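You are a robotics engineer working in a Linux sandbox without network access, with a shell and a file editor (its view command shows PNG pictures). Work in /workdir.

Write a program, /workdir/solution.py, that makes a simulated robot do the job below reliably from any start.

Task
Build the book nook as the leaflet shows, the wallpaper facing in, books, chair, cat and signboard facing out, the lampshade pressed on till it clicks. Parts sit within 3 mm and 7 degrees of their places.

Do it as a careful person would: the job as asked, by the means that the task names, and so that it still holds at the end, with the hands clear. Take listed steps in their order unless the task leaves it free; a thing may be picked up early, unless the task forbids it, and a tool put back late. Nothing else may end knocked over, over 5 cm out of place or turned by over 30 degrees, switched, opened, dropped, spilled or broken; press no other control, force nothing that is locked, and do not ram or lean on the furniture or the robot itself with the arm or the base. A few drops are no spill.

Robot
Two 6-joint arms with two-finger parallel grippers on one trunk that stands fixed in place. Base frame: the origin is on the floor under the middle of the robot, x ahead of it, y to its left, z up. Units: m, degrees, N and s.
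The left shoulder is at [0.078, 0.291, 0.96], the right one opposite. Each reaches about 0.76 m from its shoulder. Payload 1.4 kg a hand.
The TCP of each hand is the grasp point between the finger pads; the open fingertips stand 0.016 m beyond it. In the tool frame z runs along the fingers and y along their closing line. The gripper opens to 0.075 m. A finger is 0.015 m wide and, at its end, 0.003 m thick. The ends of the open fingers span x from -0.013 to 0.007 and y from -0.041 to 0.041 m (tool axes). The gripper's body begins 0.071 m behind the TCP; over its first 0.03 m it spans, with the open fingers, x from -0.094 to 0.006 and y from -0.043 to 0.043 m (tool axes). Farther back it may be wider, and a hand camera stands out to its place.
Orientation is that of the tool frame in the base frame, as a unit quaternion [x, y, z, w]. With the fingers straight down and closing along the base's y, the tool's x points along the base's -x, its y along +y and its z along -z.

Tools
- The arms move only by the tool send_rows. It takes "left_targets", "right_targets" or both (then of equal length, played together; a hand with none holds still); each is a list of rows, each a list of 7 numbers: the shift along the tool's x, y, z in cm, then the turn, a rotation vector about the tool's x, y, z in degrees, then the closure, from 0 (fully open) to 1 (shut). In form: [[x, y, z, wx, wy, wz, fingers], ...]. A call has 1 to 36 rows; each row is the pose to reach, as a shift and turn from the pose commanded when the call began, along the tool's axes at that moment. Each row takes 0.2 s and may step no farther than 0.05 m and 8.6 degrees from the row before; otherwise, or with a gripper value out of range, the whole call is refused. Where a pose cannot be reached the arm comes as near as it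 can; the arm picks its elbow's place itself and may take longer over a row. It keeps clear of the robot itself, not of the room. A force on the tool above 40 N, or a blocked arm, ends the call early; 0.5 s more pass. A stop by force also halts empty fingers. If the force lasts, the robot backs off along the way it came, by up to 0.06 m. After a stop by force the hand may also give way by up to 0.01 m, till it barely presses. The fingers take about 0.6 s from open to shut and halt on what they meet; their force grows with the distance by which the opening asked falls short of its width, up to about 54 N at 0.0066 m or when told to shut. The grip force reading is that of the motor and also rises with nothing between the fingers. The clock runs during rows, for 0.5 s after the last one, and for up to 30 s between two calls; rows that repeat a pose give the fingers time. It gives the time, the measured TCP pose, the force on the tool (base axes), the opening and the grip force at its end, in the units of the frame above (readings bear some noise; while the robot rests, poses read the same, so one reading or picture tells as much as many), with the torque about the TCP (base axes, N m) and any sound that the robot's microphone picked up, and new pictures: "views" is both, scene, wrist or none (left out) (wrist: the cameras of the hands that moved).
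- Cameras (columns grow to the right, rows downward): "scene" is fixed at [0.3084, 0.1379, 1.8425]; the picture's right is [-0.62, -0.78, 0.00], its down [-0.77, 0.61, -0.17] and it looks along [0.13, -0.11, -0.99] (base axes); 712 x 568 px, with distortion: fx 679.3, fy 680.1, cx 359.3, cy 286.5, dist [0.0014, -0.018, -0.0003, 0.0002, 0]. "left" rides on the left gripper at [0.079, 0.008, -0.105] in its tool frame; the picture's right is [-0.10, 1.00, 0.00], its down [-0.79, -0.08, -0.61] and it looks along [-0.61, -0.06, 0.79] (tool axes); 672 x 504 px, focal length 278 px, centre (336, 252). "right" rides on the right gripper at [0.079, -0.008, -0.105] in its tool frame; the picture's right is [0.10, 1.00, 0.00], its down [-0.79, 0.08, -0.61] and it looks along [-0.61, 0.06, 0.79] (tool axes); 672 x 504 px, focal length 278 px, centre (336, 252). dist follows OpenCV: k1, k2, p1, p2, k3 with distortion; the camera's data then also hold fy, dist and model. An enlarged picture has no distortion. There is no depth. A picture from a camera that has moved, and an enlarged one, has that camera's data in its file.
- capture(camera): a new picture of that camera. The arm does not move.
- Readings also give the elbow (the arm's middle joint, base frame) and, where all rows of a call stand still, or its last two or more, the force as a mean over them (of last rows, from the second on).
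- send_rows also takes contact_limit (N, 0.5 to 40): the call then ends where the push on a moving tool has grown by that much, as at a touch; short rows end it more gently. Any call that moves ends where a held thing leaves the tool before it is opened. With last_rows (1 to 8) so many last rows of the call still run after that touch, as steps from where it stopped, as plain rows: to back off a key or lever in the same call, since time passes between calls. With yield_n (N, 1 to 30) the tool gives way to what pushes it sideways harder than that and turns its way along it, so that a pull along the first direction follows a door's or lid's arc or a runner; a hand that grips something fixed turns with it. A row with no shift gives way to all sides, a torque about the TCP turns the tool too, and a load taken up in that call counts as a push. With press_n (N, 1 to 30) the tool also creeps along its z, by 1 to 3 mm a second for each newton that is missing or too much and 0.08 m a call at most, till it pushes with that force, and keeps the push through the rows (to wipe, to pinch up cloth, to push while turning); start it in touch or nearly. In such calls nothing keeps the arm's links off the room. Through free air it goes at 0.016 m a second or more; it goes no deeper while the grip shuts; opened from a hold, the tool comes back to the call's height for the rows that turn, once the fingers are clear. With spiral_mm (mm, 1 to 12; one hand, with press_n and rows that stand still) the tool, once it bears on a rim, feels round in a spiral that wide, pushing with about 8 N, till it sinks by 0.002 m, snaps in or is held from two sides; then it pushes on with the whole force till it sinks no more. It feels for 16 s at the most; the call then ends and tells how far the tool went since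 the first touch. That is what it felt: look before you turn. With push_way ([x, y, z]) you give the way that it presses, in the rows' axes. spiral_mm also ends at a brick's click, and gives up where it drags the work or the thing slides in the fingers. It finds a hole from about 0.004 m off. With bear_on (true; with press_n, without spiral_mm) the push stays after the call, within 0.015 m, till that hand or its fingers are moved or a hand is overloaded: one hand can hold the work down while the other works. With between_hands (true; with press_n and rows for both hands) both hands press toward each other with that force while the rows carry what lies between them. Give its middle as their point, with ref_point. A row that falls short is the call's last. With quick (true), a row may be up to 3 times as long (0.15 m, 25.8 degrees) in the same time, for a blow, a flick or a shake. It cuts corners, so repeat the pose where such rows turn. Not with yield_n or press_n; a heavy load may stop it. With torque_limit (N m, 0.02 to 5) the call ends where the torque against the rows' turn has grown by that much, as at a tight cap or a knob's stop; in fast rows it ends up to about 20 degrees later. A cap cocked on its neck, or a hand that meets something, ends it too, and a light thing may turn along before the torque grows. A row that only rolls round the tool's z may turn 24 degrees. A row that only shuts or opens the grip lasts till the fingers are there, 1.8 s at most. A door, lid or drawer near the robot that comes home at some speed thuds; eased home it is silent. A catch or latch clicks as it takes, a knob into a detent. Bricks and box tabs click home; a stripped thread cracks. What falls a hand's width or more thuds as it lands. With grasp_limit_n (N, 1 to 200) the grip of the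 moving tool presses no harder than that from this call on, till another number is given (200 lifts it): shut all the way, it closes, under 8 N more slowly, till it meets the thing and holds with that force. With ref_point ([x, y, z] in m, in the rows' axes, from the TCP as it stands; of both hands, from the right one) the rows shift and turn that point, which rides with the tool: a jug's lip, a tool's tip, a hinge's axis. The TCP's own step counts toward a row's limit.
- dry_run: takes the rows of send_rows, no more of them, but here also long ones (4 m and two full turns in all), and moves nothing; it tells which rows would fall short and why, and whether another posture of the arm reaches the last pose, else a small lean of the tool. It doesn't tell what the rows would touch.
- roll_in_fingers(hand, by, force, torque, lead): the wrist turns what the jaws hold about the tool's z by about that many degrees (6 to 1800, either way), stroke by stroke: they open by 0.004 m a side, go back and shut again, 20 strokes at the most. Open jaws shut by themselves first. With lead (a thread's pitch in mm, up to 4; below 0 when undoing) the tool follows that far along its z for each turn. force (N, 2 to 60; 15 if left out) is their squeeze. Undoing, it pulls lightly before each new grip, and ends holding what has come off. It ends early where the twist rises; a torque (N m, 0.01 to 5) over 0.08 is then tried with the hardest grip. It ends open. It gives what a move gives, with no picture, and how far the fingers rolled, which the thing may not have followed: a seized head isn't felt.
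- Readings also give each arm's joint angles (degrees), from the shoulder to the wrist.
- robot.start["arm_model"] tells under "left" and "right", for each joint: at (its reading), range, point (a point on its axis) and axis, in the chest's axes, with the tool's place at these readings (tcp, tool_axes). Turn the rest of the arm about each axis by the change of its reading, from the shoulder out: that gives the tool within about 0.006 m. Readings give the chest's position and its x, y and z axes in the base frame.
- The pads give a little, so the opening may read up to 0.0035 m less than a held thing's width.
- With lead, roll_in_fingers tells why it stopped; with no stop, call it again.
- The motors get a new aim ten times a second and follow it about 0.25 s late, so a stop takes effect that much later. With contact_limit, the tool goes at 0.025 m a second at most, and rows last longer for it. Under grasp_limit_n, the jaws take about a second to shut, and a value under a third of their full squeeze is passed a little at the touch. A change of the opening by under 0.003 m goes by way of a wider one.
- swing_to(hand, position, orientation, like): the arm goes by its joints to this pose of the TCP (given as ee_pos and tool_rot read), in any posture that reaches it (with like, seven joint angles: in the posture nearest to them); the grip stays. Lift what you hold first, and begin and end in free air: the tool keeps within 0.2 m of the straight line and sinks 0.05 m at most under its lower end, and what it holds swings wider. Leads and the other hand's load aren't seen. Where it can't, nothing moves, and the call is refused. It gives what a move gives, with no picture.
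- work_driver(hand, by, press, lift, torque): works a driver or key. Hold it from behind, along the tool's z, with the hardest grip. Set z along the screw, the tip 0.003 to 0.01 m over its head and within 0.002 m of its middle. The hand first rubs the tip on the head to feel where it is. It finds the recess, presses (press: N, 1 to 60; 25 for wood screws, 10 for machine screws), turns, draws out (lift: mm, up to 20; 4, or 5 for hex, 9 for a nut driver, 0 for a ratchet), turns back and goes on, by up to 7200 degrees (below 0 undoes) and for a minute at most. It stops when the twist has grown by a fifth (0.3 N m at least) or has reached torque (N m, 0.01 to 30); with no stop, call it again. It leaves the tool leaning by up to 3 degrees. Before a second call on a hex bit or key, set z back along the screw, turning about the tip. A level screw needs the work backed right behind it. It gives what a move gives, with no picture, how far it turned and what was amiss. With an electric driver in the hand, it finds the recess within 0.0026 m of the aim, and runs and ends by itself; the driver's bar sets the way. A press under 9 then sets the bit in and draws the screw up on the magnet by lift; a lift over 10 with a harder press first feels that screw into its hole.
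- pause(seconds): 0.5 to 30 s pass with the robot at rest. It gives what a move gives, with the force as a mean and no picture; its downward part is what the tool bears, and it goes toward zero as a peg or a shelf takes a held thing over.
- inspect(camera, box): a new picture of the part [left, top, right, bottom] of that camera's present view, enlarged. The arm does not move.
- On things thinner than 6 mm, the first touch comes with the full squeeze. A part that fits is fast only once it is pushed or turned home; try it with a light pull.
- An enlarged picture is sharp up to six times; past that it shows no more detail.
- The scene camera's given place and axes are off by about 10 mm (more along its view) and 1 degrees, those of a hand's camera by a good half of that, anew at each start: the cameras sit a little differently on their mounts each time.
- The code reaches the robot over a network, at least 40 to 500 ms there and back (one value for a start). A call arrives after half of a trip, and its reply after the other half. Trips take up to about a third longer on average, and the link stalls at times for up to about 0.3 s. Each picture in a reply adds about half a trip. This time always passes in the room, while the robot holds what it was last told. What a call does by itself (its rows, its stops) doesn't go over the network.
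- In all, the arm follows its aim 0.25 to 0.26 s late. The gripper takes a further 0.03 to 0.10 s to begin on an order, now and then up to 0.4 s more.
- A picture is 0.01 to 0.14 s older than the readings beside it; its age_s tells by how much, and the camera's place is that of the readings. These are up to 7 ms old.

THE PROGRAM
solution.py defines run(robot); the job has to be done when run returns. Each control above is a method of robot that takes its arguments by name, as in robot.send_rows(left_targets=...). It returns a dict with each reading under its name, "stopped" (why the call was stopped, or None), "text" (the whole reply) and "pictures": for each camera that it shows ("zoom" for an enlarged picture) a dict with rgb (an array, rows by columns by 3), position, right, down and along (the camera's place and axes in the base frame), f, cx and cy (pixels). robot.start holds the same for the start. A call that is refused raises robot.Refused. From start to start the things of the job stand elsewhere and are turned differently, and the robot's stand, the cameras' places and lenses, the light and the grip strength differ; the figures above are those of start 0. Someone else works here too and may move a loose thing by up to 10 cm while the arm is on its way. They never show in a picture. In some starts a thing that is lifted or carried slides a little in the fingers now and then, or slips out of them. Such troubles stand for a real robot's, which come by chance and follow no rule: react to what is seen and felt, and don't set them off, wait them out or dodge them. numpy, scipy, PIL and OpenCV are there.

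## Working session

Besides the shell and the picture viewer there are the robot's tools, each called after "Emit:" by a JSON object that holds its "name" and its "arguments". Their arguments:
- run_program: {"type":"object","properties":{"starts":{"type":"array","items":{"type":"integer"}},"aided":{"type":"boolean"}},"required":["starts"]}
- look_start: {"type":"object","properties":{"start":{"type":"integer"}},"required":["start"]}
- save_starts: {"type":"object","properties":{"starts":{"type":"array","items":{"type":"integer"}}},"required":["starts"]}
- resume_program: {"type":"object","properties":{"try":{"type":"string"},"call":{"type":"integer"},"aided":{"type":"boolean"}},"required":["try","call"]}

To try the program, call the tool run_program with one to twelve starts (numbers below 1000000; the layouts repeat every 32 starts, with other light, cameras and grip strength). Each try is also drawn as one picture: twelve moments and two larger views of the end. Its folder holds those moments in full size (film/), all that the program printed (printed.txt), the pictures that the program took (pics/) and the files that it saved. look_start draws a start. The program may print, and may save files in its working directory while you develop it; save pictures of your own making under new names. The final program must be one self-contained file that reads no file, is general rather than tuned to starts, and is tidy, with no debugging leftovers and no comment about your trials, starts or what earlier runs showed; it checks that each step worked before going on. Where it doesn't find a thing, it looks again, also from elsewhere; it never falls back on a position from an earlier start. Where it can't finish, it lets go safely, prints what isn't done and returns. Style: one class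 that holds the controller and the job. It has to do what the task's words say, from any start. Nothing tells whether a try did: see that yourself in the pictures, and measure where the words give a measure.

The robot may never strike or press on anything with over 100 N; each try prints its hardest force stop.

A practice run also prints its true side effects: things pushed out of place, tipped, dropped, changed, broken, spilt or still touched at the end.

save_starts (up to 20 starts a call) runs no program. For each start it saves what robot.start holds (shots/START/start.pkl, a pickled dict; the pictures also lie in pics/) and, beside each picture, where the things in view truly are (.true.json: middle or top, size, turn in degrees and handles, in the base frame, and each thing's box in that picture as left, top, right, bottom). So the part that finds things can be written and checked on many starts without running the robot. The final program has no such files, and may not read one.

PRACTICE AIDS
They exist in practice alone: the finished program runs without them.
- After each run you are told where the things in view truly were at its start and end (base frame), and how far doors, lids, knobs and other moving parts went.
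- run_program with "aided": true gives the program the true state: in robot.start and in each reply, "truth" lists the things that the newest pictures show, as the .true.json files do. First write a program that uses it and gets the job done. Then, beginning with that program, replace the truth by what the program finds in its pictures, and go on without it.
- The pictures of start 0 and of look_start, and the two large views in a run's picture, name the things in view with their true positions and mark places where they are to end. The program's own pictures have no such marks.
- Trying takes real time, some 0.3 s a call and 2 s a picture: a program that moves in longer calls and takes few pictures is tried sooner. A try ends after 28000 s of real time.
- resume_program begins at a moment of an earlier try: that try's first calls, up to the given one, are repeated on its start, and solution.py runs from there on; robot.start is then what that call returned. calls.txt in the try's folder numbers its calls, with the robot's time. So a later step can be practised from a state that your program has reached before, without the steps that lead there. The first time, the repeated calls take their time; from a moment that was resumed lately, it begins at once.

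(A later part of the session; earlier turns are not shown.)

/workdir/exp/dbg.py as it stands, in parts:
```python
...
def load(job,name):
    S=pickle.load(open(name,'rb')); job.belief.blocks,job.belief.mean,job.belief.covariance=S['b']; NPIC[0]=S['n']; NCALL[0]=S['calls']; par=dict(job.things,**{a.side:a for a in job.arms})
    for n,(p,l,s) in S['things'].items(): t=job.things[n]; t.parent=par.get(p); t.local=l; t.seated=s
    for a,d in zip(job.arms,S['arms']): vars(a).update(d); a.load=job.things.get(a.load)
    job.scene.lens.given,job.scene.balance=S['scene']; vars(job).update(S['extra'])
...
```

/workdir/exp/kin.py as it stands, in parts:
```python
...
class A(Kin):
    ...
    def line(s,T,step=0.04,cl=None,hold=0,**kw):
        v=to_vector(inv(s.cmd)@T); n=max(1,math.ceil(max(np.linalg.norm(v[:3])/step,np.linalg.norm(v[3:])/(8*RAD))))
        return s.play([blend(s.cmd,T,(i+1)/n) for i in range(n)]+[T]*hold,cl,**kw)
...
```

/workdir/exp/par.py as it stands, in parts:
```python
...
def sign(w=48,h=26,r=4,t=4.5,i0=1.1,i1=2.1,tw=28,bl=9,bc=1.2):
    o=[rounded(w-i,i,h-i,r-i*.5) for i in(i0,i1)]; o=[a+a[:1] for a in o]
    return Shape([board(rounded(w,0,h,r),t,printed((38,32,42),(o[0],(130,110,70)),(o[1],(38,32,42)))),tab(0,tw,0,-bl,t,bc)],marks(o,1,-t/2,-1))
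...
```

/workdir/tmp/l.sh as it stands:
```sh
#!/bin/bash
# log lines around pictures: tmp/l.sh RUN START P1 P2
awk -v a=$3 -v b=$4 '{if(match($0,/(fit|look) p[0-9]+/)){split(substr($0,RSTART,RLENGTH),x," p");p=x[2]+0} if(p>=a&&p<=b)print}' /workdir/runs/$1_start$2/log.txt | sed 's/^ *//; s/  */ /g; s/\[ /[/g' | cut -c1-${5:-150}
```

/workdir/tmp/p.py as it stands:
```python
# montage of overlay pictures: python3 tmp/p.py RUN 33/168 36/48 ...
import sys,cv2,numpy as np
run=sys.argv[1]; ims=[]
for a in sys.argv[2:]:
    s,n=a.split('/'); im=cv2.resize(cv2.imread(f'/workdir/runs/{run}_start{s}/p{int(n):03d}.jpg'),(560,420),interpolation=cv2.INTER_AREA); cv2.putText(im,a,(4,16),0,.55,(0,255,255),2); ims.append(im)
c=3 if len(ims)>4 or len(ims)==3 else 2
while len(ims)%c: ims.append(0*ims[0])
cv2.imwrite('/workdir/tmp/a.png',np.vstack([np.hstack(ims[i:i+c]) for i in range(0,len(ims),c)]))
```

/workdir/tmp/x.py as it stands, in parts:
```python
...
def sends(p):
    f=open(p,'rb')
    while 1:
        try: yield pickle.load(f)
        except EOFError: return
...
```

```bash
cd /workdir && tmp/l.sh 018 33 165 170 170; ls runs/018_start33/*.pkl | tail -8; ls exp; cat exp/e9.py 2>/dev/null | head -20; python3 tmp/p.py 018 33/168 33/169 33/166 33/25
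```

```text
fit p165 l floor 0.80 n514 d [2.2 -0.1 0.9 0.1 -0.3 -0.2] sd [1.2 1.2 1.3 0.2 0.2 0.2] 0.4s
fit p165 l cat 0.58 n49 d [0.32 -0.21 -0.08 -0.13 -0.15 -0.48] sd [0.8 0.3 0.6 0.5 0.8 1.3] 0.1s
fit p165 l cat 0.57 n51 d [1.8 -0.2 -0.4 -0.2 -1.4 -0.2] sd [2.6 2.5 2.6 6. 6.1 3.3] 0.2s
look p165 cat before [2.5 1.5 14.1 6. -0.2 0.1] after [0.9 -0.1 13.7 5.9 0.1 0.2] F [3.1 -2.4 -0.6]
fit p166 l floor 0.79 n443 d [1.6 -0.6 -0.1 -0.1 -0.3 -0.2] sd [1.4 1.5 1.5 0.2 0.2 0.3] 0.3s
fit p166 l floor 0.77 n433 d [1.6 -0.6 -0.1 -0.1 -0.3 -0.2] sd [4.2 4.3 1.5 0.2 0.2 2. ] 0.3s
fit p166 l floor 0.78 n440 d [1.6 -0.6 -0.1 -0.1 -0.3 -0.2] sd [20. 20.1 1.5 0.2 0.2 6. ] 0.5s
fit p166 l cat 0.56 n36 d [0.03 -0.01 0.01 0.07 -0.02 0.1 ] sd [0.8 0.3 0.6 0.5 0.9 1.3] 0.1s
fit p166 l cat 0.56 n33 d [0.6 0.1 -0.1 0.2 -0.6 0.9] sd [2.6 2.5 2.6 6. 6.1 3.3] 0.1s
look p166 cat before [0.9 -0.3 -0.8 -0.1 -0.2 -0. ] after [-1.3 -0. -0.3 -0.1 -0. 0.3] F [-1.5 0.9 1.6]
> let_go t827 c414 cpu211
fit p167 l floor 0.77 n546 d [1.3 -0.2 0.6 0.2 -0.2 -0.1] sd [1.1 1.1 1.3 0.2 0.2 0.2] 0.2s
fit p167 l floor 0.78 n534 d [1.3 -0.2 0.6 0.2 -0.2 -0.1] sd [4.1 4.1 1.3 0.2 0.2 2. ] 0.4s
fit p167 l cat 0.88 n64 d [-0.7 -0. -0.3 -0.2 -0.6 0.9] sd [0.6 0.5 0.3 0.5 0.5 0.9] 0.1s
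APPROVE p167 cat True [-0.6 -0. -0.1 -0.2 -0.5 0.9]
> take left window wall lean 30 head 0 skew 0 [611.8 290.6 755. -33.1] t832 c417 cpu212
fit p168 l wall rack 0.51 n72 d [-2.5 1.1 -0.7 -0.1 0.1 0.9] sd [2.1 1.8 1.4 0.2 0.2 0.3] 0.1s
fit p168 l wall rack 0.96 n63 d [-3.3 -18.5 -0.2 -0. 0. 0.1] sd [10.2 10.2 1.4 0.2 0.2 4. ] 0.1s
fit p168 l window wall 0.06 n215 d [-0.8 -0.6 0.6 0.3 -0.2 -0.2] sd [1.7 0.4 1.4 0.5 0.5 0.3] 0.1s
fit p168 l window wall 0.32 n180 d [-5.9 15.1 -0.1 0.4 0.2 3.5] sd [5.3 5. 1.4 0.5 0.5 4. ] 0.4s
!! TROUBLE the window wall is not where it was t838 c419 p168
> review t840 c420 cpu213
> explore [] t848 c422 cpu215
Traceback ~~^^^^^^^^^^^^^^^^^^^^^^^^^^^^^^^^^^^^^^^^^^^^
File "solution.py", line 1532, in transfer
costs = self.hold_costs(part, part.pose, self.bodies([part]))
^^^^^^^^^
File "solution.py", line 738, in pose
return self.parent.pose @ self.relative if self.parent else self.relative
^^^^^^^^^^^^^
File "solution.py", line 734, in relative
return self.local @ from_vector(self.belief[self.name])
~~~~~~~~~~~^~~~~~~~~~~~~~~~~~~~~~~~~~~~~~~~~~~~~
ValueError: matmul: Input operand 0 does not have enough dimensions (has 0, gufunc core with signature (n?,k),(k,m?)->(n?,m?) requires 1)

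END t848 c422 p169 cpu215 ['window wall', 'picture wall', 'clock wall', 'back beam', 'front beam', 'signboard']
runs/018_start33/s0320.pkl
runs/018_start33/s0342.pkl
runs/018_start33/s0359.pkl
runs/018_start33/s0377.pkl
runs/018_start33/s0400.pkl
runs/018_start33/s0417.pkl
runs/018_start33/s0422.pkl
runs/018_start33/sends.pkl
dbg.py
e10.py
e2.py
e3.py
e4.py
e5.py
e6.py
e7.py
e8.py
e9.py
kin.py
par.py
def run(robot):
    job=BookNook(robot)
    try:
        job.get_to_know(); calib(job)
        while job.unsure: job.step()
        log('get_to_know ok')
    except Trouble as e: print('TROUBLE',e)
    save(job,'end.pkl'); calib(job); print('missing',[t.name for t in job.things.values() if not t.known],clock(),NCALL,time.process_time())
    for t in job.things.values():
        if t.known: log(t.name,xyz(t.pose))[ WARN:0@0.037] global loadsave.cpp:275 findDecoder imread_('/workdir/runs/018_start33/p169.jpg'): can't open/read file: check file path/integrity
Traceback (most recent call last):
  File "/workdir/tmp/p.py", line 5, in <module>
    s,n=a.split('/'); im=cv2.resize(cv2.imread(f'/workdir/runs/{run}_start{s}/p{int(n):03d}.jpg'),(560,420),interpolation=cv2.INTER_AREA); cv2.putText(im,a,(4,16),0,.55,(0,255,255),2); ims.append(im)
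                         ~~~~~~~~~~^^^^^^^^^^^^^^^^^^^^^^^^^^^^^^^^^^^^^^^^^^^^^^^^^^^^^^^^^^^^^^^^^^^^^^^^^^^^^^^^^^^^^^^^^^^^^^^^^^^^^^
cv2.error: OpenCV(4.12.0) /io/opencv/modules/imgproc/src/resize.cpp:4208: error: (-215:Assertion failed) !ssize.empty() in function 'resize'
```

View /workdir/tmp/a.png

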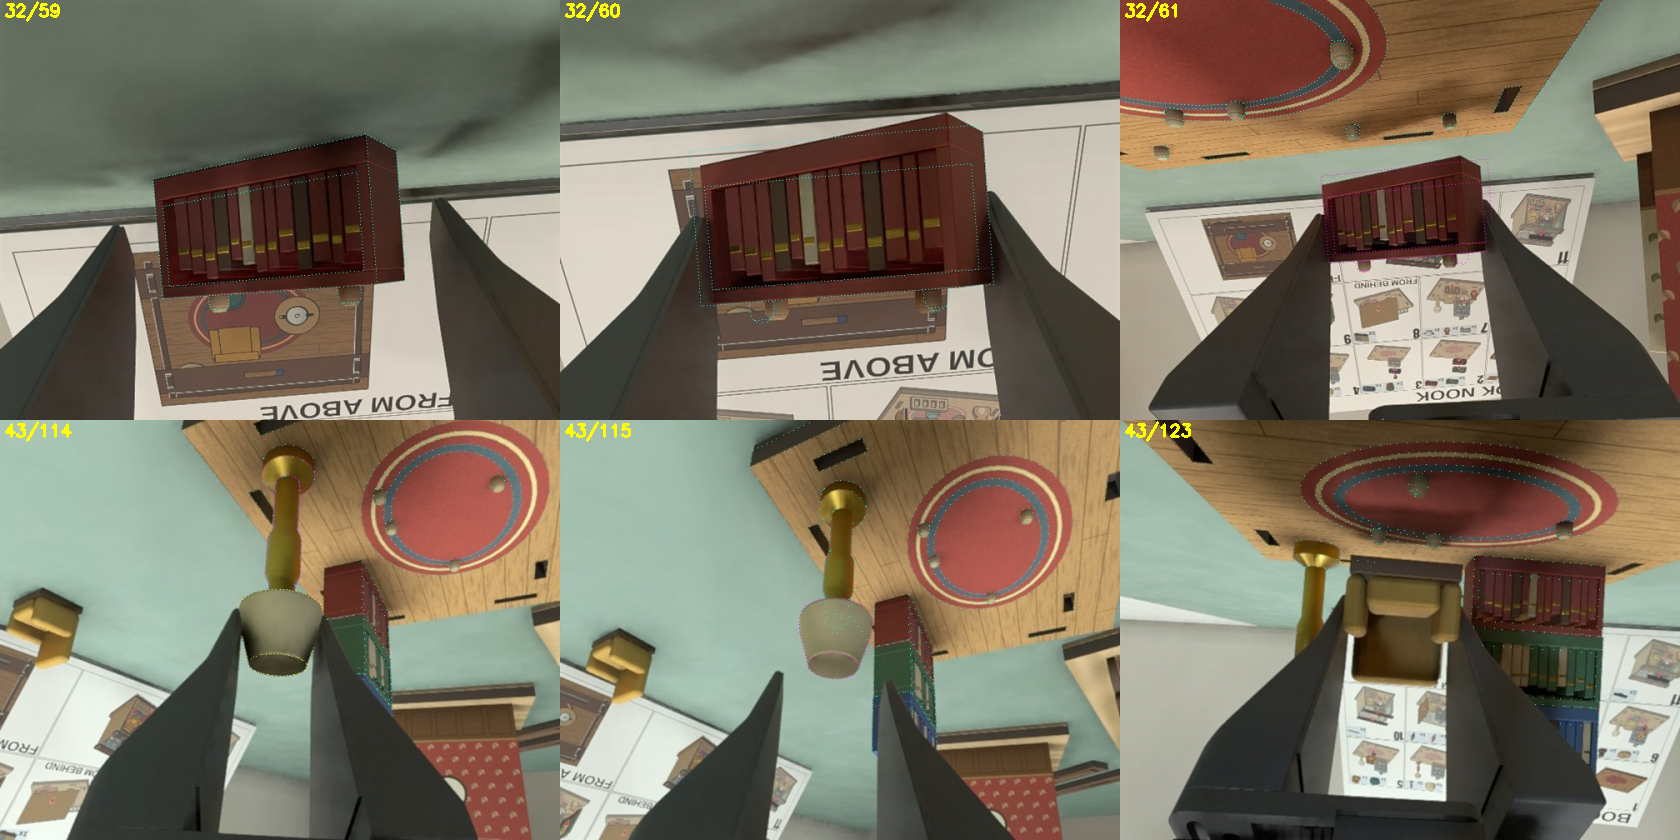

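```bash
cd /workdir && python3 tmp/p.py 018 33/168 33/167 33/166 33/164; grep -n "load(" exp/*.py | head; cat exp/e10.py | head -30
```

```text
exp/dbg.py:77:def load(job,name):
exp/dbg.py:78:    S=pickle.load(open(name,'rb')); job.belief.blocks,job.belief.mean,job.belief.covariance=S['b']; NPIC[0]=S['n']; NCALL[0]=S['calls']; par=dict(job.things,**{a.side:a for a in job.arms})
import re
def run(robot):
    job=BookNook(robot); arm=job.arms[0]; o=job.arms[1]
    o.swing(tool_pose(o.base + (0.22, o.base[1] / 3, 0.06), o.base[1], 0.1)); o.follow(paced(np.array([state_of(o.pose, o), o.rest]), MARGINS[-1]), closure=0.0)
    arm.swing(tool_pose((0.4,0.3,0.92),0,0.3)); out=[]
    for az,z,lean,h in itertools.product((0,-60),(0.76,0.86,0.98),(-20,0,25,50),(0,60,-60,105,-105)):
        rs=np.linspace(0.32,0.04,29); st=np.array([(arm.base[0]+r*math.cos(az*RAD),arm.base[1]+r*math.sin(az*RAD),z,(az+h)*RAD,lean*RAD) for r in rs])
        P=poses_of(st); q,j,s=arm.solve(P); ok=(j>1*RAD)&(s>0.002)
        if not ok.any(): continue
        a=np.argmax(ok); b=a+np.argmin(np.r_[ok[a:],False]); P=P[a:b]
        r=robot.dry_run(left_targets=[[*(to_vector(inv(arm.aim)@p)*ROW).tolist(),0] for p in P])
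        t=[l for l in r['text'].split('\n') if not re.match(r'(left|right)_|chest|clock',l)]
        out.append((az,z,lean,h,rs[a:b],q[a:b],t))
    pickle.dump(out,open('dry.pkl','wb')); print(out[3][-1],out[20][-1])
```

View /workdir/tmp/a.png

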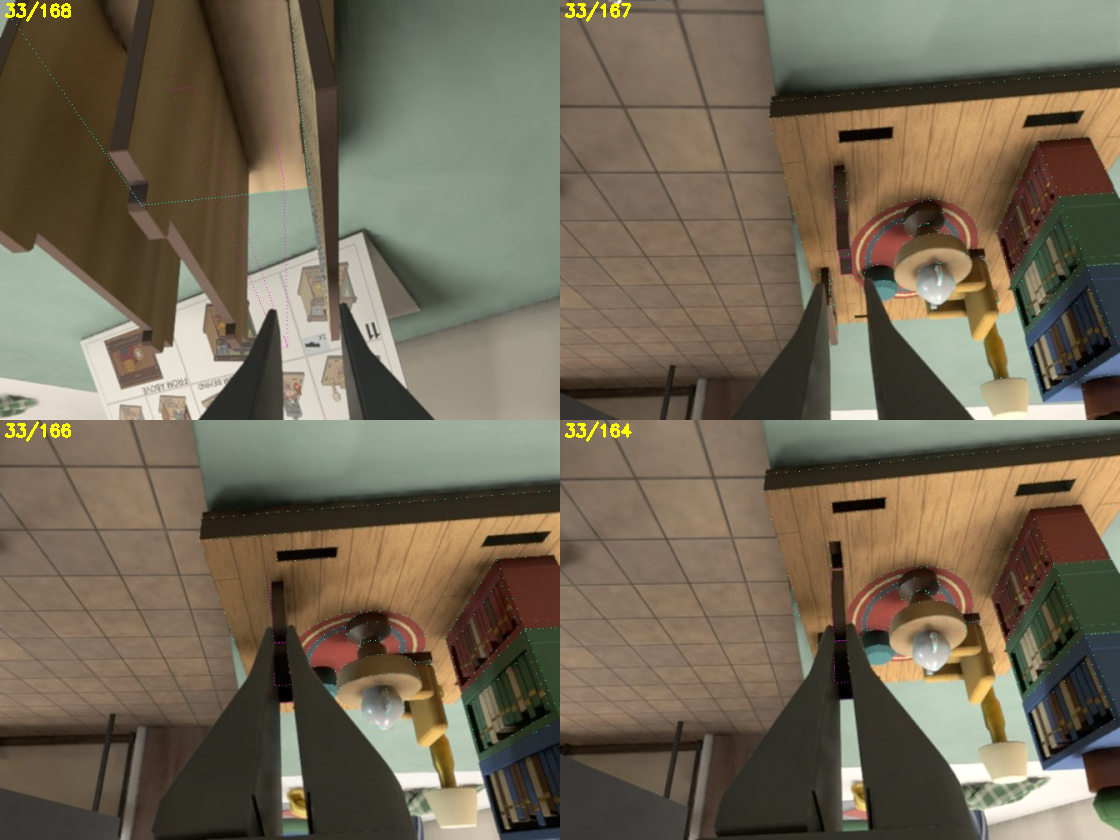

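```bash
cd /workdir && tmp/l.sh 018 41 38 43 170; python3 tmp/p.py 018 41/39 41/40 41/41 41/42; python3 - <<'E'
import pickle,numpy as np
np.set_printoptions(precision=1,suppress=True,linewidth=170)
f=open('/workdir/runs/018_start41/sends.pkl','rb')
while True:
    try: s=pickle.load(f)
    except EOFError: break
    if 66<=s['call']<=76: print(s['call'],s['by'],len(s['aims']),'q',np.degrees(s['q']),'aim-q',np.degrees(s['aims'][-1]-s['q']),s['F'])
E
```

```text
fit p38 r teapot 0.42 n301 d [1.6 4.9 -1.3 0. 0.1 0.5] sd [2.5 3.8 1.2 0.3 0.3 11.7] 0.3s
fit p38 r teapot 0.41 n310 d [3.2 2.5 -0.3 0.1 0.2 -22.9] sd [2.9 3.5 1.2 0.3 0.2 11.7] 0.3s
fit p38 r teapot 0.31 n300 d [3.6 0.3 0.1 -0. 0. -34. ] sd [3.6 2.9 1.2 0.3 0.2 11.7] 0.4s
fit p38 r teapot 0.24 n264 d [3.2 -1.5 0.1 -0.1 -0. 2.3] sd [3.8 2.5 1.2 0.3 0.3 11.7] 0.4s
fit p38 r teapot 0.26 n260 d [2.3 -3.1 -0.2 -0.1 -0.1 -10.5] sd [3.5 2.9 1.2 0.2 0.3 11.7] 0.4s
fit p38 r teapot 0.26 n294 d [0.5 -4.1 -0.4 -0. -0.1 4.8] sd [2.9 3.6 1.2 0.2 0.3 11.7] 0.3s
fit p38 r teapot 0.28 n301 d [-1.5 -3.5 -0.2 -0.1 0. -6.1] sd [2.5 3.8 1.2 0.3 0.3 11.7] 0.3s
fit p38 r teapot 0.31 n281 d [-2.9 -2. 0.2 -0. 0.2 -8.6] sd [2.9 3.5 1.2 0.3 0.2 11.7] 0.3s
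fit p38 r teapot 0.29 n227 d [-3.5 -0.3 0.1 0.1 0. 2.1] sd [3.6 2.9 1.2 0.3 0.2 11.7] 0.3s
fit p38 r teapot 0.30 n218 d [-3.3 1.5 0.1 0. 0.1 0.1] sd [3.8 2.5 1.2 0.3 0.3 11.7] 0.3s
fit p38 r teapot 0.29 n213 d [-2. 2.9 0.1 0.2 0.2 -26.6] sd [3.5 2.9 1.2 0.2 0.3 11.7] 0.2s
fit p38 r teapot 0.39 n303 d [-0.2 4.2 -1.1 0.1 -0. 23.3] sd [2.9 3.6 1.2 0.2 0.3 11.7] 0.3s
recognise teapot 0.835 [375.7 -46.7 740. 96.4]
fit p38 r teapot 0.52 n291 d [0. 6.9 -5.8 0.6 0.3 0.2] sd [2.5 3.9 1.2 0.3 0.3 11.7] 0.3s
> slide wall rack [487. 262.4 755.1 -87. ] [487. 382.4 755.1 -87. ] t210 c64 cpu113
> take left clock wall lean 7.5 head 0 skew 0 [445.1 260.2 755.1 -87. ] t210 c64 cpu113
fit p39 l wall rack 0.90 n115 d [-1.1 -0.2 0.7 -0. 0.1 -0.2] sd [1.5 1.6 1.3 0.3 0.2 0.2] 0.1s
fit p39 l clock wall 0.81 n128 d [0.2 0.2 -1.6 0.1 0.1 0.1] sd [0.4 0.4 0.5 0.5 0.5 0.3] 0.1s
fit p40 l clock wall 0.85 n121 d [0.4 -0.4 -1.9 -0.1 -0.1 -0. ] sd [1.2 1.5 1. 0.3 0.2 0.2] 0.1s
fit p41 l wall rack 0.04 n209 d [-1.1 -6. 0.1 0.1 0.1 0.2] sd [3.6 3.6 1.5 1.8 1.8 2.3] 0.2s
fit p41 l wall rack 0.28 n243 d [36.7 -15.7 0.9 1.3 -2.8 0.8] sd [20.3 20.3 1.5 1.8 1.8 8.3] 0.5s
> let_go t271 c75 cpu115
fit p42 l wall rack 0.26 n109 d [-0.1 -1.1 -0.2 -0.1 -0. -0.4] sd [2.7 2.7 1.2 0.3 0.2 2. ] 0.1s
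fit p42 l wall rack 0.26 n105 d [-0.3 -1. 0. -0. -0. -0.5] sd [5.7 5.7 1.2 0.3 0.2 4.5] 0.2s
!! TROUBLE the wall rack is not where it was t276 c78 p42
> review t278 c79 cpu115
66 follow 47 q [-95.7  -0.2  95.8  85.2   0.    1.8] aim-q [-0.3 -0.5 -0.5  0.5  0.2  0.5] [1.5, 0.8, -2.0]
67 follow 35 q [-10.1  26.5  86.7  64.    9.3  77.3] aim-q [-0.2  1.  -0.4  0.4  0.2  0.6] [-3.3, 1.0, 1.1]
69 go 7 q [-9.5 28.9 91.9 56.5  9.3 77.8] aim-q [ 0.3  0.8  0.3 -0.3  0.4  0.2] [-2.4, -1.7, 1.7]
71 go 4 q [-9.8 28.8 92.  56.4  9.3 77.6] aim-q [-0.3 -0.4  0.5 -0.5  0.4 -0.1] [3.4, -0.3, 0.9]
72 take 1 q [-9.9 28.8 92.2 56.4  9.3 77.4] aim-q [-0.2 -0.4  0.3 -0.4  0.4  0.1] [4.5, -0.8, 1.2]
73 push 22 q [ 7.7 28.3 89.8 62.9 15.9 95.2] aim-q [ 0.8  2.5  0.7 -2.7 -6.4  0.7] [-6.5, -3.5, 6.7]
74 relax 2 q [ 7.4 28.1 89.7 63.1 16.1 95. ] aim-q [ 0.3  0.3 -0.  -0.1 -0.1  0.4] [2.8, 0.4, 2.0]
76 let_go 1 q [ 7.5 28.1 89.7 63.2 16.1 95.1] aim-q [ 0.2  0.3 -0.  -0.1 -0.1  0.3] [0.2, -0.4, 1.3]
```

View /workdir/tmp/a.png

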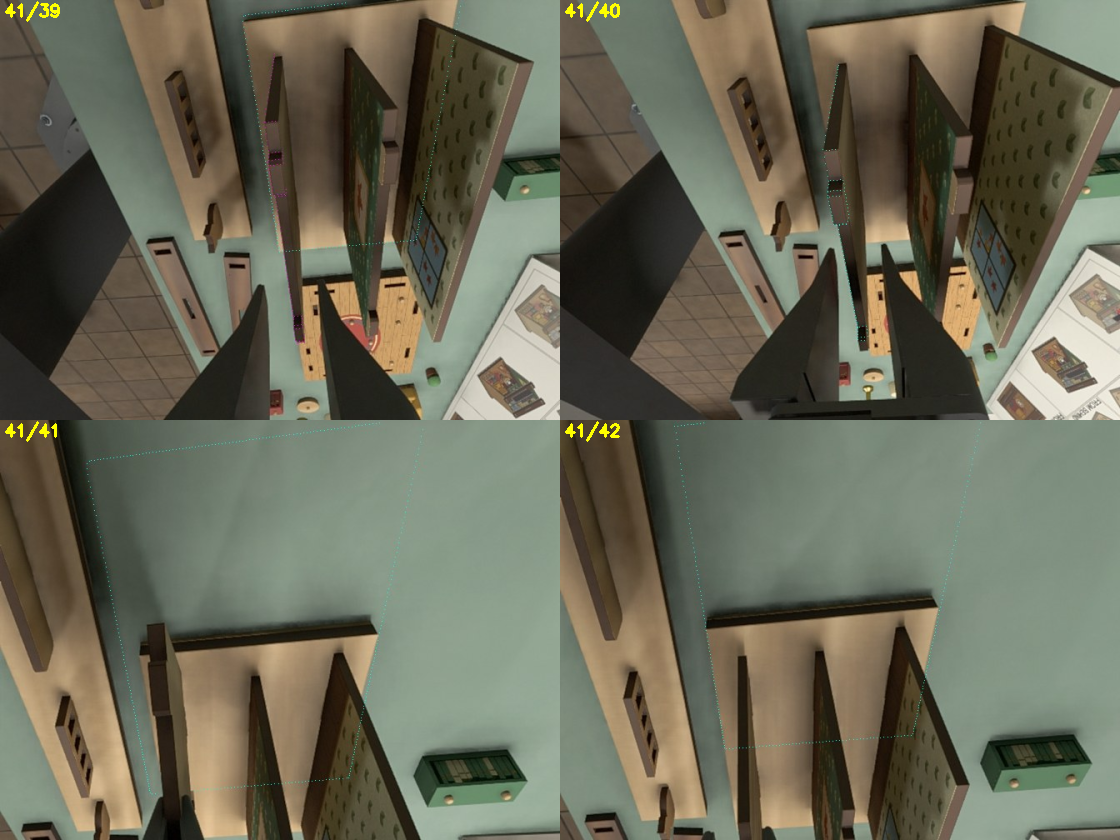

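```bash
cd /workdir && python3 tmp/sum.py 018 32 36 38 43; cat exp/kin.py; cat tmp/dry.py; cat tmp/pkg.sh; ls shots; grep -h "> slide" runs/01[6-8]*/log.txt | sed 's/  */ /g'
```

```text
32 slide wall@67 | stow front | slide floor@101 | stow teapot | !red shelf does not go into its seat c197 p80 | !red shelf does not go into its seat c259 p101 | !red shelf does not go into its seat c327 p124 | !red shelf does not go into its seat c386 p144 | !red shelf does not go into its seat c448 p165 | !red shelf does not go into its seat c525 p191 | !red shelf does not go into its seat c593 p214 | END t1336 c593 p214 cpu269 ['r
36 slide wall@74 | !clock wall is not where it was c77 p48 | slide wall@80 | EXC in slide / in pose / in relative ValueError: matmul: Input operand 0 does not have enough dimensions (h | END t280 c80 p49 cpu133 ['red 
38 slide wall@63 | stow back | slide floor@88 | stow red | red she:5 | stow green | !green shelf does not go into its seat c237 p93 | green s:5 | blue sh:4 | pot pla:4 | lamp st:3 | lampsha:3 | armchai:4 | footsto:6 | table l:4 | table d:5 | !teapot is not where it was c435 p166 | teapot:5 | !railing is not where it was c472 p179 | EXC in transfer / in pose / in relative ValueError: matmul: Input operand 0 does not have enough dimensions (h | END t1091 c475 p180 cpu209 ['r
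43 slide wall@63 | stow front | stow back | slide floor@107 | stow red | red she:7 | green s:3 | blue sh:4 | pot pla:9 | lamp st:5 | lampsha:3 | stow armchair | !floor plate is not where it was c316 p123 | !floor plate is not where it was c324 p126 | !floor plate is not where it was c332 p129 | !floor plate is not where it was c340 p132 | !floor plate is not where it was c348 p135 | !floor plate is not where it was c356 p138 | !floor plate is not where it was c364 p141 | END t871 c364 p141 cpu198 ['ar
import time, pickle
UPPER, FORE, FORE_RISE, WRIST, HAND = 0.264, 0.245, 0.06, 0.0737, (0.044, 0, 0.1666)
class Kin:
    def __init__(s, start, side):
        m=start['arm_model'][side]; keep=[0,1,3,4,5,6]
        s.side=side
        s.sign=np.array([-1,1,1,1,-1,-1.]) if side=='left' else np.ones(6)
        s.base=np.array([0.06,0.3 if side=='left' else -0.3,0.96])
        r=np.array(m['range'])[keep]*RAD; r[4]-=math.pi/2
        s.range=np.sort(r*s.sign[:,None],axis=1)
    def angles(s,reading):
        q=np.array(reading)[[0,1,3,4,5,6]]*RAD; q[4]-=math.pi/2
        return q*s.sign
    def fk(s,a):
        T=shift(*s.base)@turn(2,a[0])@shift(0.02)@turn(1,a[1])@shift(0,0,0.264)@turn(1,a[2])@shift(-0.06,0,0.245)@turn(1,a[3])@shift(0,0,0.0737)
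        return T@turn(0,a[4])@turn(2,a[5])@shift(*HAND)
    def ik(s,T):
        W=T[:3,3]-T[:3,:3]@HAND-s.base
        az=math.atan2(W[1],W[0]); R=turn(2,-az)[:3,:3]@T[:3,:3]
        b=-math.asin(np.clip(R[1,2],-1,1)); phi=math.atan2(R[0,2],R[2,2])%(2*math.pi); c=math.atan2(R[1,0],R[1,1])
        r=math.hypot(W[0],W[1])-0.02-WRIST*math.sin(phi); h=W[2]-WRIST*math.cos(phi)
        L2=math.hypot(FORE,FORE_RISE)
        ce=(r*r+h*h-UPPER**2-L2**2)/(2*UPPER*L2)
        if abs(ce)>1: return None
        e=math.acos(ce); q2=math.atan2(r,h)-math.atan2(L2*math.sin(e),UPPER+L2*ce); q3=e+math.atan2(FORE_RISE,FORE)
        q=np.array([az,q2,q3,phi-q2-q3,b,c])
        if (q<s.range[:,0]).any() or (q>s.range[:,1]).any(): return None
        return q
def rd(r,side): return pose(Rotation.from_quat(r[side+'_tool_rot']).as_matrix(),r[side+'_ee_pos'])
SC=np.array([1e3,1e3,1e3,1/RAD,1/RAD,1/RAD])
class A(Kin):
    def __init__(s,robot,side):
        super().__init__(robot.start,side); s.robot=robot; s.r=robot.start; s.cmd=rd(s.r,side); s.cl=0.
    @property
    def T(s): return rd(s.r,s.side)
    @property
    def q(s): return s.angles(s.r[s.side+'_joint angles'])
    @property
    def F(s): return np.array(s.r[s.side+'_force'])
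    def play(s,Ts,cl=None,**kw):
        if cl is not None: s.cl=cl
        for i in range(0,len(Ts),36):
            rows=[[*(to_vector(inv(s.cmd)@T)*[100,100,100,1/RAD,1/RAD,1/RAD]),s.cl] for T in Ts[i:i+36]]
            s.r=s.robot.send_rows(**{s.side+'_targets':[[float(v) for v in r] for r in rows]},**kw); s.cmd=Ts[i:i+36][-1]
            if s.r['stopped']: print('STOP',s.r['stopped'])
        return s.r
    def line(s,T,step=0.04,cl=None,hold=0,**kw):
        v=to_vector(inv(s.cmd)@T); n=max(1,math.ceil(max(np.linalg.norm(v[:3])/step,np.linalg.norm(v[3:])/(8*RAD))))
        return s.play([blend(s.cmd,T,(i+1)/n) for i in range(n)]+[T]*hold,cl,**kw)
    def joint(s,T,**kw):
        a,b=s.ik(s.cmd),s.ik(T); assert b is not None
        if a is None: a=s.q
        n=1
        while True:
            Ts=[s.fk(a+(b-a)*i/n) for i in range(n+1)]
            v=np.array([to_vector(inv(x)@y) for x,y in zip(Ts,Ts[1:])])
            if np.linalg.norm(v[:,:3],axis=1).max()<0.04 and np.linalg.norm(v[:,3:],axis=1).max()<8*RAD: break
            n+=1
        return s.play(Ts[1:],**kw)
    def swing(s,T):
        s.r=s.robot.swing_to(hand=s.side,position=[float(v) for v in T[:3,3]],orientation=[float(v) for v in Rotation.from_matrix(T[:3,:3]).as_quat()]); s.cmd=T
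        return s.r
def proj(p,X):
    d=np.asarray(X)-p['position']; z=d@p['along']
    return np.stack([p['f']*(d@p['right'])/z+p['cx'],p.get('fy',p['f'])*(d@p['down'])/z+p['cy']],-1)
def zoom(robot,cam,p,X,pad=0):
    u=proj(p,X); lo=u.min(0)-pad; hi=u.max(0)+pad; h,w=p['rgb'].shape[:2]
    box=[int(max(0,lo[0])),int(max(0,lo[1])),int(min(w,hi[0])),int(min(h,hi[1]))]
    return robot.inspect(camera=cam,box=box)['pictures']['zoom']
def cube(c,h): return np.array(c)+np.array([[i,j,k] for i in(-1,1) for j in(-1,1) for k in(-1,1)])*h
LOG=open('log.txt','w')
def log(*a):
    LOG.write(' '.join(np.array2string(x,precision=2,suppress_small=True,max_line_width=200) if isinstance(x,np.ndarray) else str(x) for x in a)+'\n'); LOG.flush()
def fine_q(k,r):
    q0=k.angles(r[k.side+'_joint angles']); T=rd(r,k.side); e=np.array(r[k.side+'_elbow'])
    def res(q):
        F=k.fk(q); rr=0.02+UPPER*math.sin(q[1])
        el=k.base+[rr*math.cos(q[0]),rr*math.sin(q[0]),UPPER*math.cos(q[1])]
        return np.r_[(q-q0)/(0.05*RAD),(F[:3,3]-T[:3,3])/1e-4,to_vector(inv(T)@F)[3:]/(0.08*RAD),(el-e)/1e-4]
    r0=res(q0); J=np.array([(res(q0+1e-5*d)-r0)/1e-5 for d in np.eye(6)]).T
    return q0-np.linalg.lstsq(J,r0,rcond=None)[0]
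# kinematic dry run of the plan with perfect sight
exec(open('/workdir/tmp/new.py').read())
class Kin:
    def __init__(s,n):
        s.start=Scene.__new__(Scene); s.start=pickle.load(open(f'/workdir/shots/{n%32 if n%32<12 else 0}/start.pkl','rb')); s.t=0
class KArm(Arm):
    def note(self,r):
        if not hasattr(self,'reply'): _note(self,r); self.friction*=0
    def send(self,aims,closure=None,**o):
        self.closure=self.closure if closure is None else closure
        self.aim=aims[-1]; self.angles=self.solve(self.aim)[0]; self.reply={'stopped':None,'text':'click'}; self.snapped=self.load is not None and self.load.name=='lampshade' and abs(self.load.pose[2,3]-.817)<.002; self.robot.t+=.2*len(aims)+.7
        self.gap=max(OPEN*(1-self.closure),getattr(self,'width',0)); return True
    def bend(self,*a): return np.zeros(6)
    def learn_lag(self,*a): pass
_note=Arm.note; Arm=KArm
class Dry(BookNook):
    def picture(s,*a,**k): s.pics+=1
    def outline(s,*a): pass
    def see(s,*a,**k): return True
    def take(s,arm,thing,k):
        arm.width=0; g=thing.kind.grips[k]; old=arm.set_gap
        def sg(gap,**o): arm.width=g.width; return old(gap)
        arm.set_gap=sg; q,j,st=arm.solve(thing.pose@thing.kind.holds[k]); c=s.hold_costs(thing,thing.pose,s.bodies([thing]))[s.arms.index(arm),k]
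        s.line.append(f'{thing.name[:8]} {arm.side[0]} l{LEANS[k%len(LEANS)]:.0f} c{c:.1f}'); super().take(arm,thing,k); del arm.set_gap
    def mount(s,arm,part):
        at=s.seat(part); tool=at@s.best_turn(arm,part,at)@inv(part.relative)
        s.line[-1]+=f'+{reach_costs(arm,tool[None],RISE)[0]:.1f}+{room_costs(arm,tool[None],np.array([arm.gap+.008]),Body(part.shape,at),s.bodies([part]))[0][0]:.1f}'; super().mount(arm,part)
    def set_down(s,arm,spot): s.line[-1]+=f' STOW{spot[:2,3]}'; super().set_down(arm,spot)
    def slide(s,b,h,goal): a=b.pose; super().slide(b,h,goal); s.line[-1]+=f' SLIDE{a[:2,3]}{yaw_of(a)/RAD:.0f}>{goal[:2,3]}{yaw_of(goal)/RAD:.0f}'
def layout(n):
    fs=sorted(glob.glob(f'/workdir/runs/*_start{n}/end.pkl'))
    for f in fs[::-1]:
        L=pickle.load(open(f,'rb'))['layout']
        if len(L['poses'])==23 and 'get_to_know ok' in open(f[:-7]+'log.txt').read(): return L
    L=pickle.load(open(f'/workdir/tmp/lay{n}.pkl','rb')); return L
def dry(n,L):
    job=Dry(Kin(n)); job.pics=0; job.line=[]; job.mat=L['mat']; t0=time.time()
    for name,T in L['poses'].items():
        if name in RACKED: r,x,y=RACKED[name]; job.things[name].put(job.things[r],shift(x*MM,y*MM),spread(1,1,1,1))
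        else: job.things[name].put(None,upright(*T[:2,3],TABLE_Z-job.things[name].shape.low[2],yaw_of(T)),spread(1,1,1,1))
    for arm in job.arms: arm.send([poses_of(arm.rest)])
    try:
        for _ in range(60):
            if all(p.seated for p in job.parts): break
            job.step()
        r='ok'
    except Trouble as e: r='FAIL '+str(e)
    return job,f'{n} {r} sim {job.robot.t:.0f}s pics {job.pics} cpu {time.time()-t0:.0f}s'
if __name__=='__main__':
    for n in map(int,sys.argv[1:]):
        job,r=dry(n,layout(n)); print(r,'\n   ',' | '.join(job.line),flush=True)
#!/bin/bash
# run a python script over numbers on two cores
s=$1; shift; echo "$@" | tr ' ' '\n' | OMP_NUM_THREADS=1 OPENBLAS_NUM_THREADS=1 xargs -P2 -n1 python3 $s
0
1
10
11
2
3
4
5
6
7
8
9
> slide wall rack [ 570.2 314.9 755. -101.2] [550.2 344.9 755. -56.2] t225 c68 cpu68
> slide floor [559.3 118. 755.1 -86.5] [500. 120. 754.9 -86.6] t321 c100 cpu75
> slide wall rack [607.8 224.6 755. -91.5] [587.8 254.6 755. -31.5] t201 c74 cpu89
> slide floor [ 579.7 -17.6 755. -174. ] [420. -30. 755.1 -84. ] t286 c116 cpu95
> slide floor [ 579.6 -17.9 755. -174. ] [420. -30. 755.1 -84. ] t321 c131 cpu97
> slide wall rack [578.4 405.1 754.9 -65.8] [578.4 375.1 754.9 -20.8] t205 c71 cpu69
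> slide floor [ 569.1 139.1 754.8 -102. ] [500. 120. 754.9 -90. ] t268 c96 cpu72
> slide wall rack [541.3 304.2 755. -95.5] [541.3 424.2 755. -20.5] t176 c63 cpu66
> slide floor [553.7 108.9 755.3 -91.5] [ 440. 120. 755.3 -103.6] t281 c104 cpu73
> slide floor [544.8 112.4 755.2 -91.6] [ 440. 120. 755.3 -103.6] t308 c117 cpu77
> slide wall rack [ 570.4 314.9 755. -101.2] [550.4 344.9 755. -56.2] t253 c67 cpu102
> slide floor [559.5 117.4 755.1 -86.5] [500. 120. 755. -86.6] t356 c101 cpu109
> slide wall rack [608.3 224.8 755. -91.4] [588.3 254.8 755. -31.4] t192 c62 cpu118
> slide floor [ 580.1 -17.2 755. -174. ] [420. -30. 755. -84.] t318 c112 cpu134
> slide wall rack [501. 325.2 755. 16.8] [481. 325.2 755. 76.8] t232 c74 cpu129
> slide wall rack [501. 325.2 755. 16.8] [481. 325.2 755. 76.8] t280 c80 cpu133
> slide wall rack [576.9 407. 754.9 -65.6] [576.9 377. 754.9 -20.6] t198 c63 cpu91
> slide floor [ 568.2 141. 754.8 -101.8] [500. 120. 754.8 -89.9] t268 c88 cpu96
> slide wall rack [487. 262.4 755.1 -87. ] [487. 382.4 755.1 -87. ] t210 c64 cpu113
> slide wall rack [486.6 263.6 755.1 -87.3] [487. 382.4 755.1 -87. ] t285 c82 cpu121
> slide wall rack [486.7 264. 755. -87.3] [487. 382.4 755.1 -87. ] t304 c87 cpu125
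> slide wall rack [486.1 264.5 755.1 -87.3] [487. 382.4 755.1 -87. ] t336 c102 cpu133
> slide wall rack [486.2 264.7 754.9 -87.3] [487. 382.4 755.1 -87. ] t356 c107 cpu137
> slide wall rack [541.1 304.1 755. -95.5] [541.1 424.1 755. -20.5] t201 c63 cpu98
> slide floor [553.7 108.4 755.3 -91.6] [ 440. 120. 755.3 -103.6] t318 c107 cpu106
```

```bash
cd /workdir && cat > tmp/sd.py <<'E'
import pickle,glob,numpy as np,cv2
np.set_printoptions(precision=2,suppress=True,linewidth=170)
def rd(p):
    f=open(p,'rb'); out=[]
    while True:
        try: out.append(pickle.load(f))
        except Exception: return out
if __name__=='__main__':
  rows=[]
  for st in (33,38,43):
    S=rd(f'/workdir/runs/018_start{st}/sends.pkl')
    for side in('left','right'):
        L=[s for s in S if s['side']==side and s['by'] in('go','follow','let_go','take','lift','line_up','mount','move')and len(s['aims'])>2]
        ims=[]
        for j in range(6):
            im=np.full((170,270,3),255,np.uint8); cv2.line(im,(0,85),(270,85),(200,200,200)); cv2.line(im,(135,0),(135,170),(200,200,200))
            for y in(-1,-.5,.5,1): cv2.line(im,(0,int(85-y*60)),(270,int(85-y*60)),(235,235,235))
            for s in L:
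                d=np.degrees(s['q'][j]-s['q0'][j]); r=np.degrees(s['aims'][-1][j]-s['q'][j])
                c=(0,0,255) if s['by']=='follow' else (255,0,0)
                cv2.circle(im,(int(135+np.clip(np.sign(d)*np.sqrt(abs(d))*55,-133,133)),int(85-r*60)),1,c,-1)
            cv2.putText(im,f'{st}{side[0]} J{j+1}',(2,12),0,.4,(0,0,0)); ims.append(im)
        rows.append(np.hstack(ims))
  cv2.imwrite('/workdir/tmp/a.png',np.vstack(rows))
E
python3 tmp/sd.py; python3 -c "
import sys;sys.path.insert(0,'tmp');from sd import *
import collections
print(collections.Counter(s['by'] for s in rd('/workdir/runs/018_start33/sends.pkl')))"
```

```text
Counter({'go': 97, 'follow': 62, 'push': 24, 'relax': 22, 'take': 19, 'let_go': 19})
```

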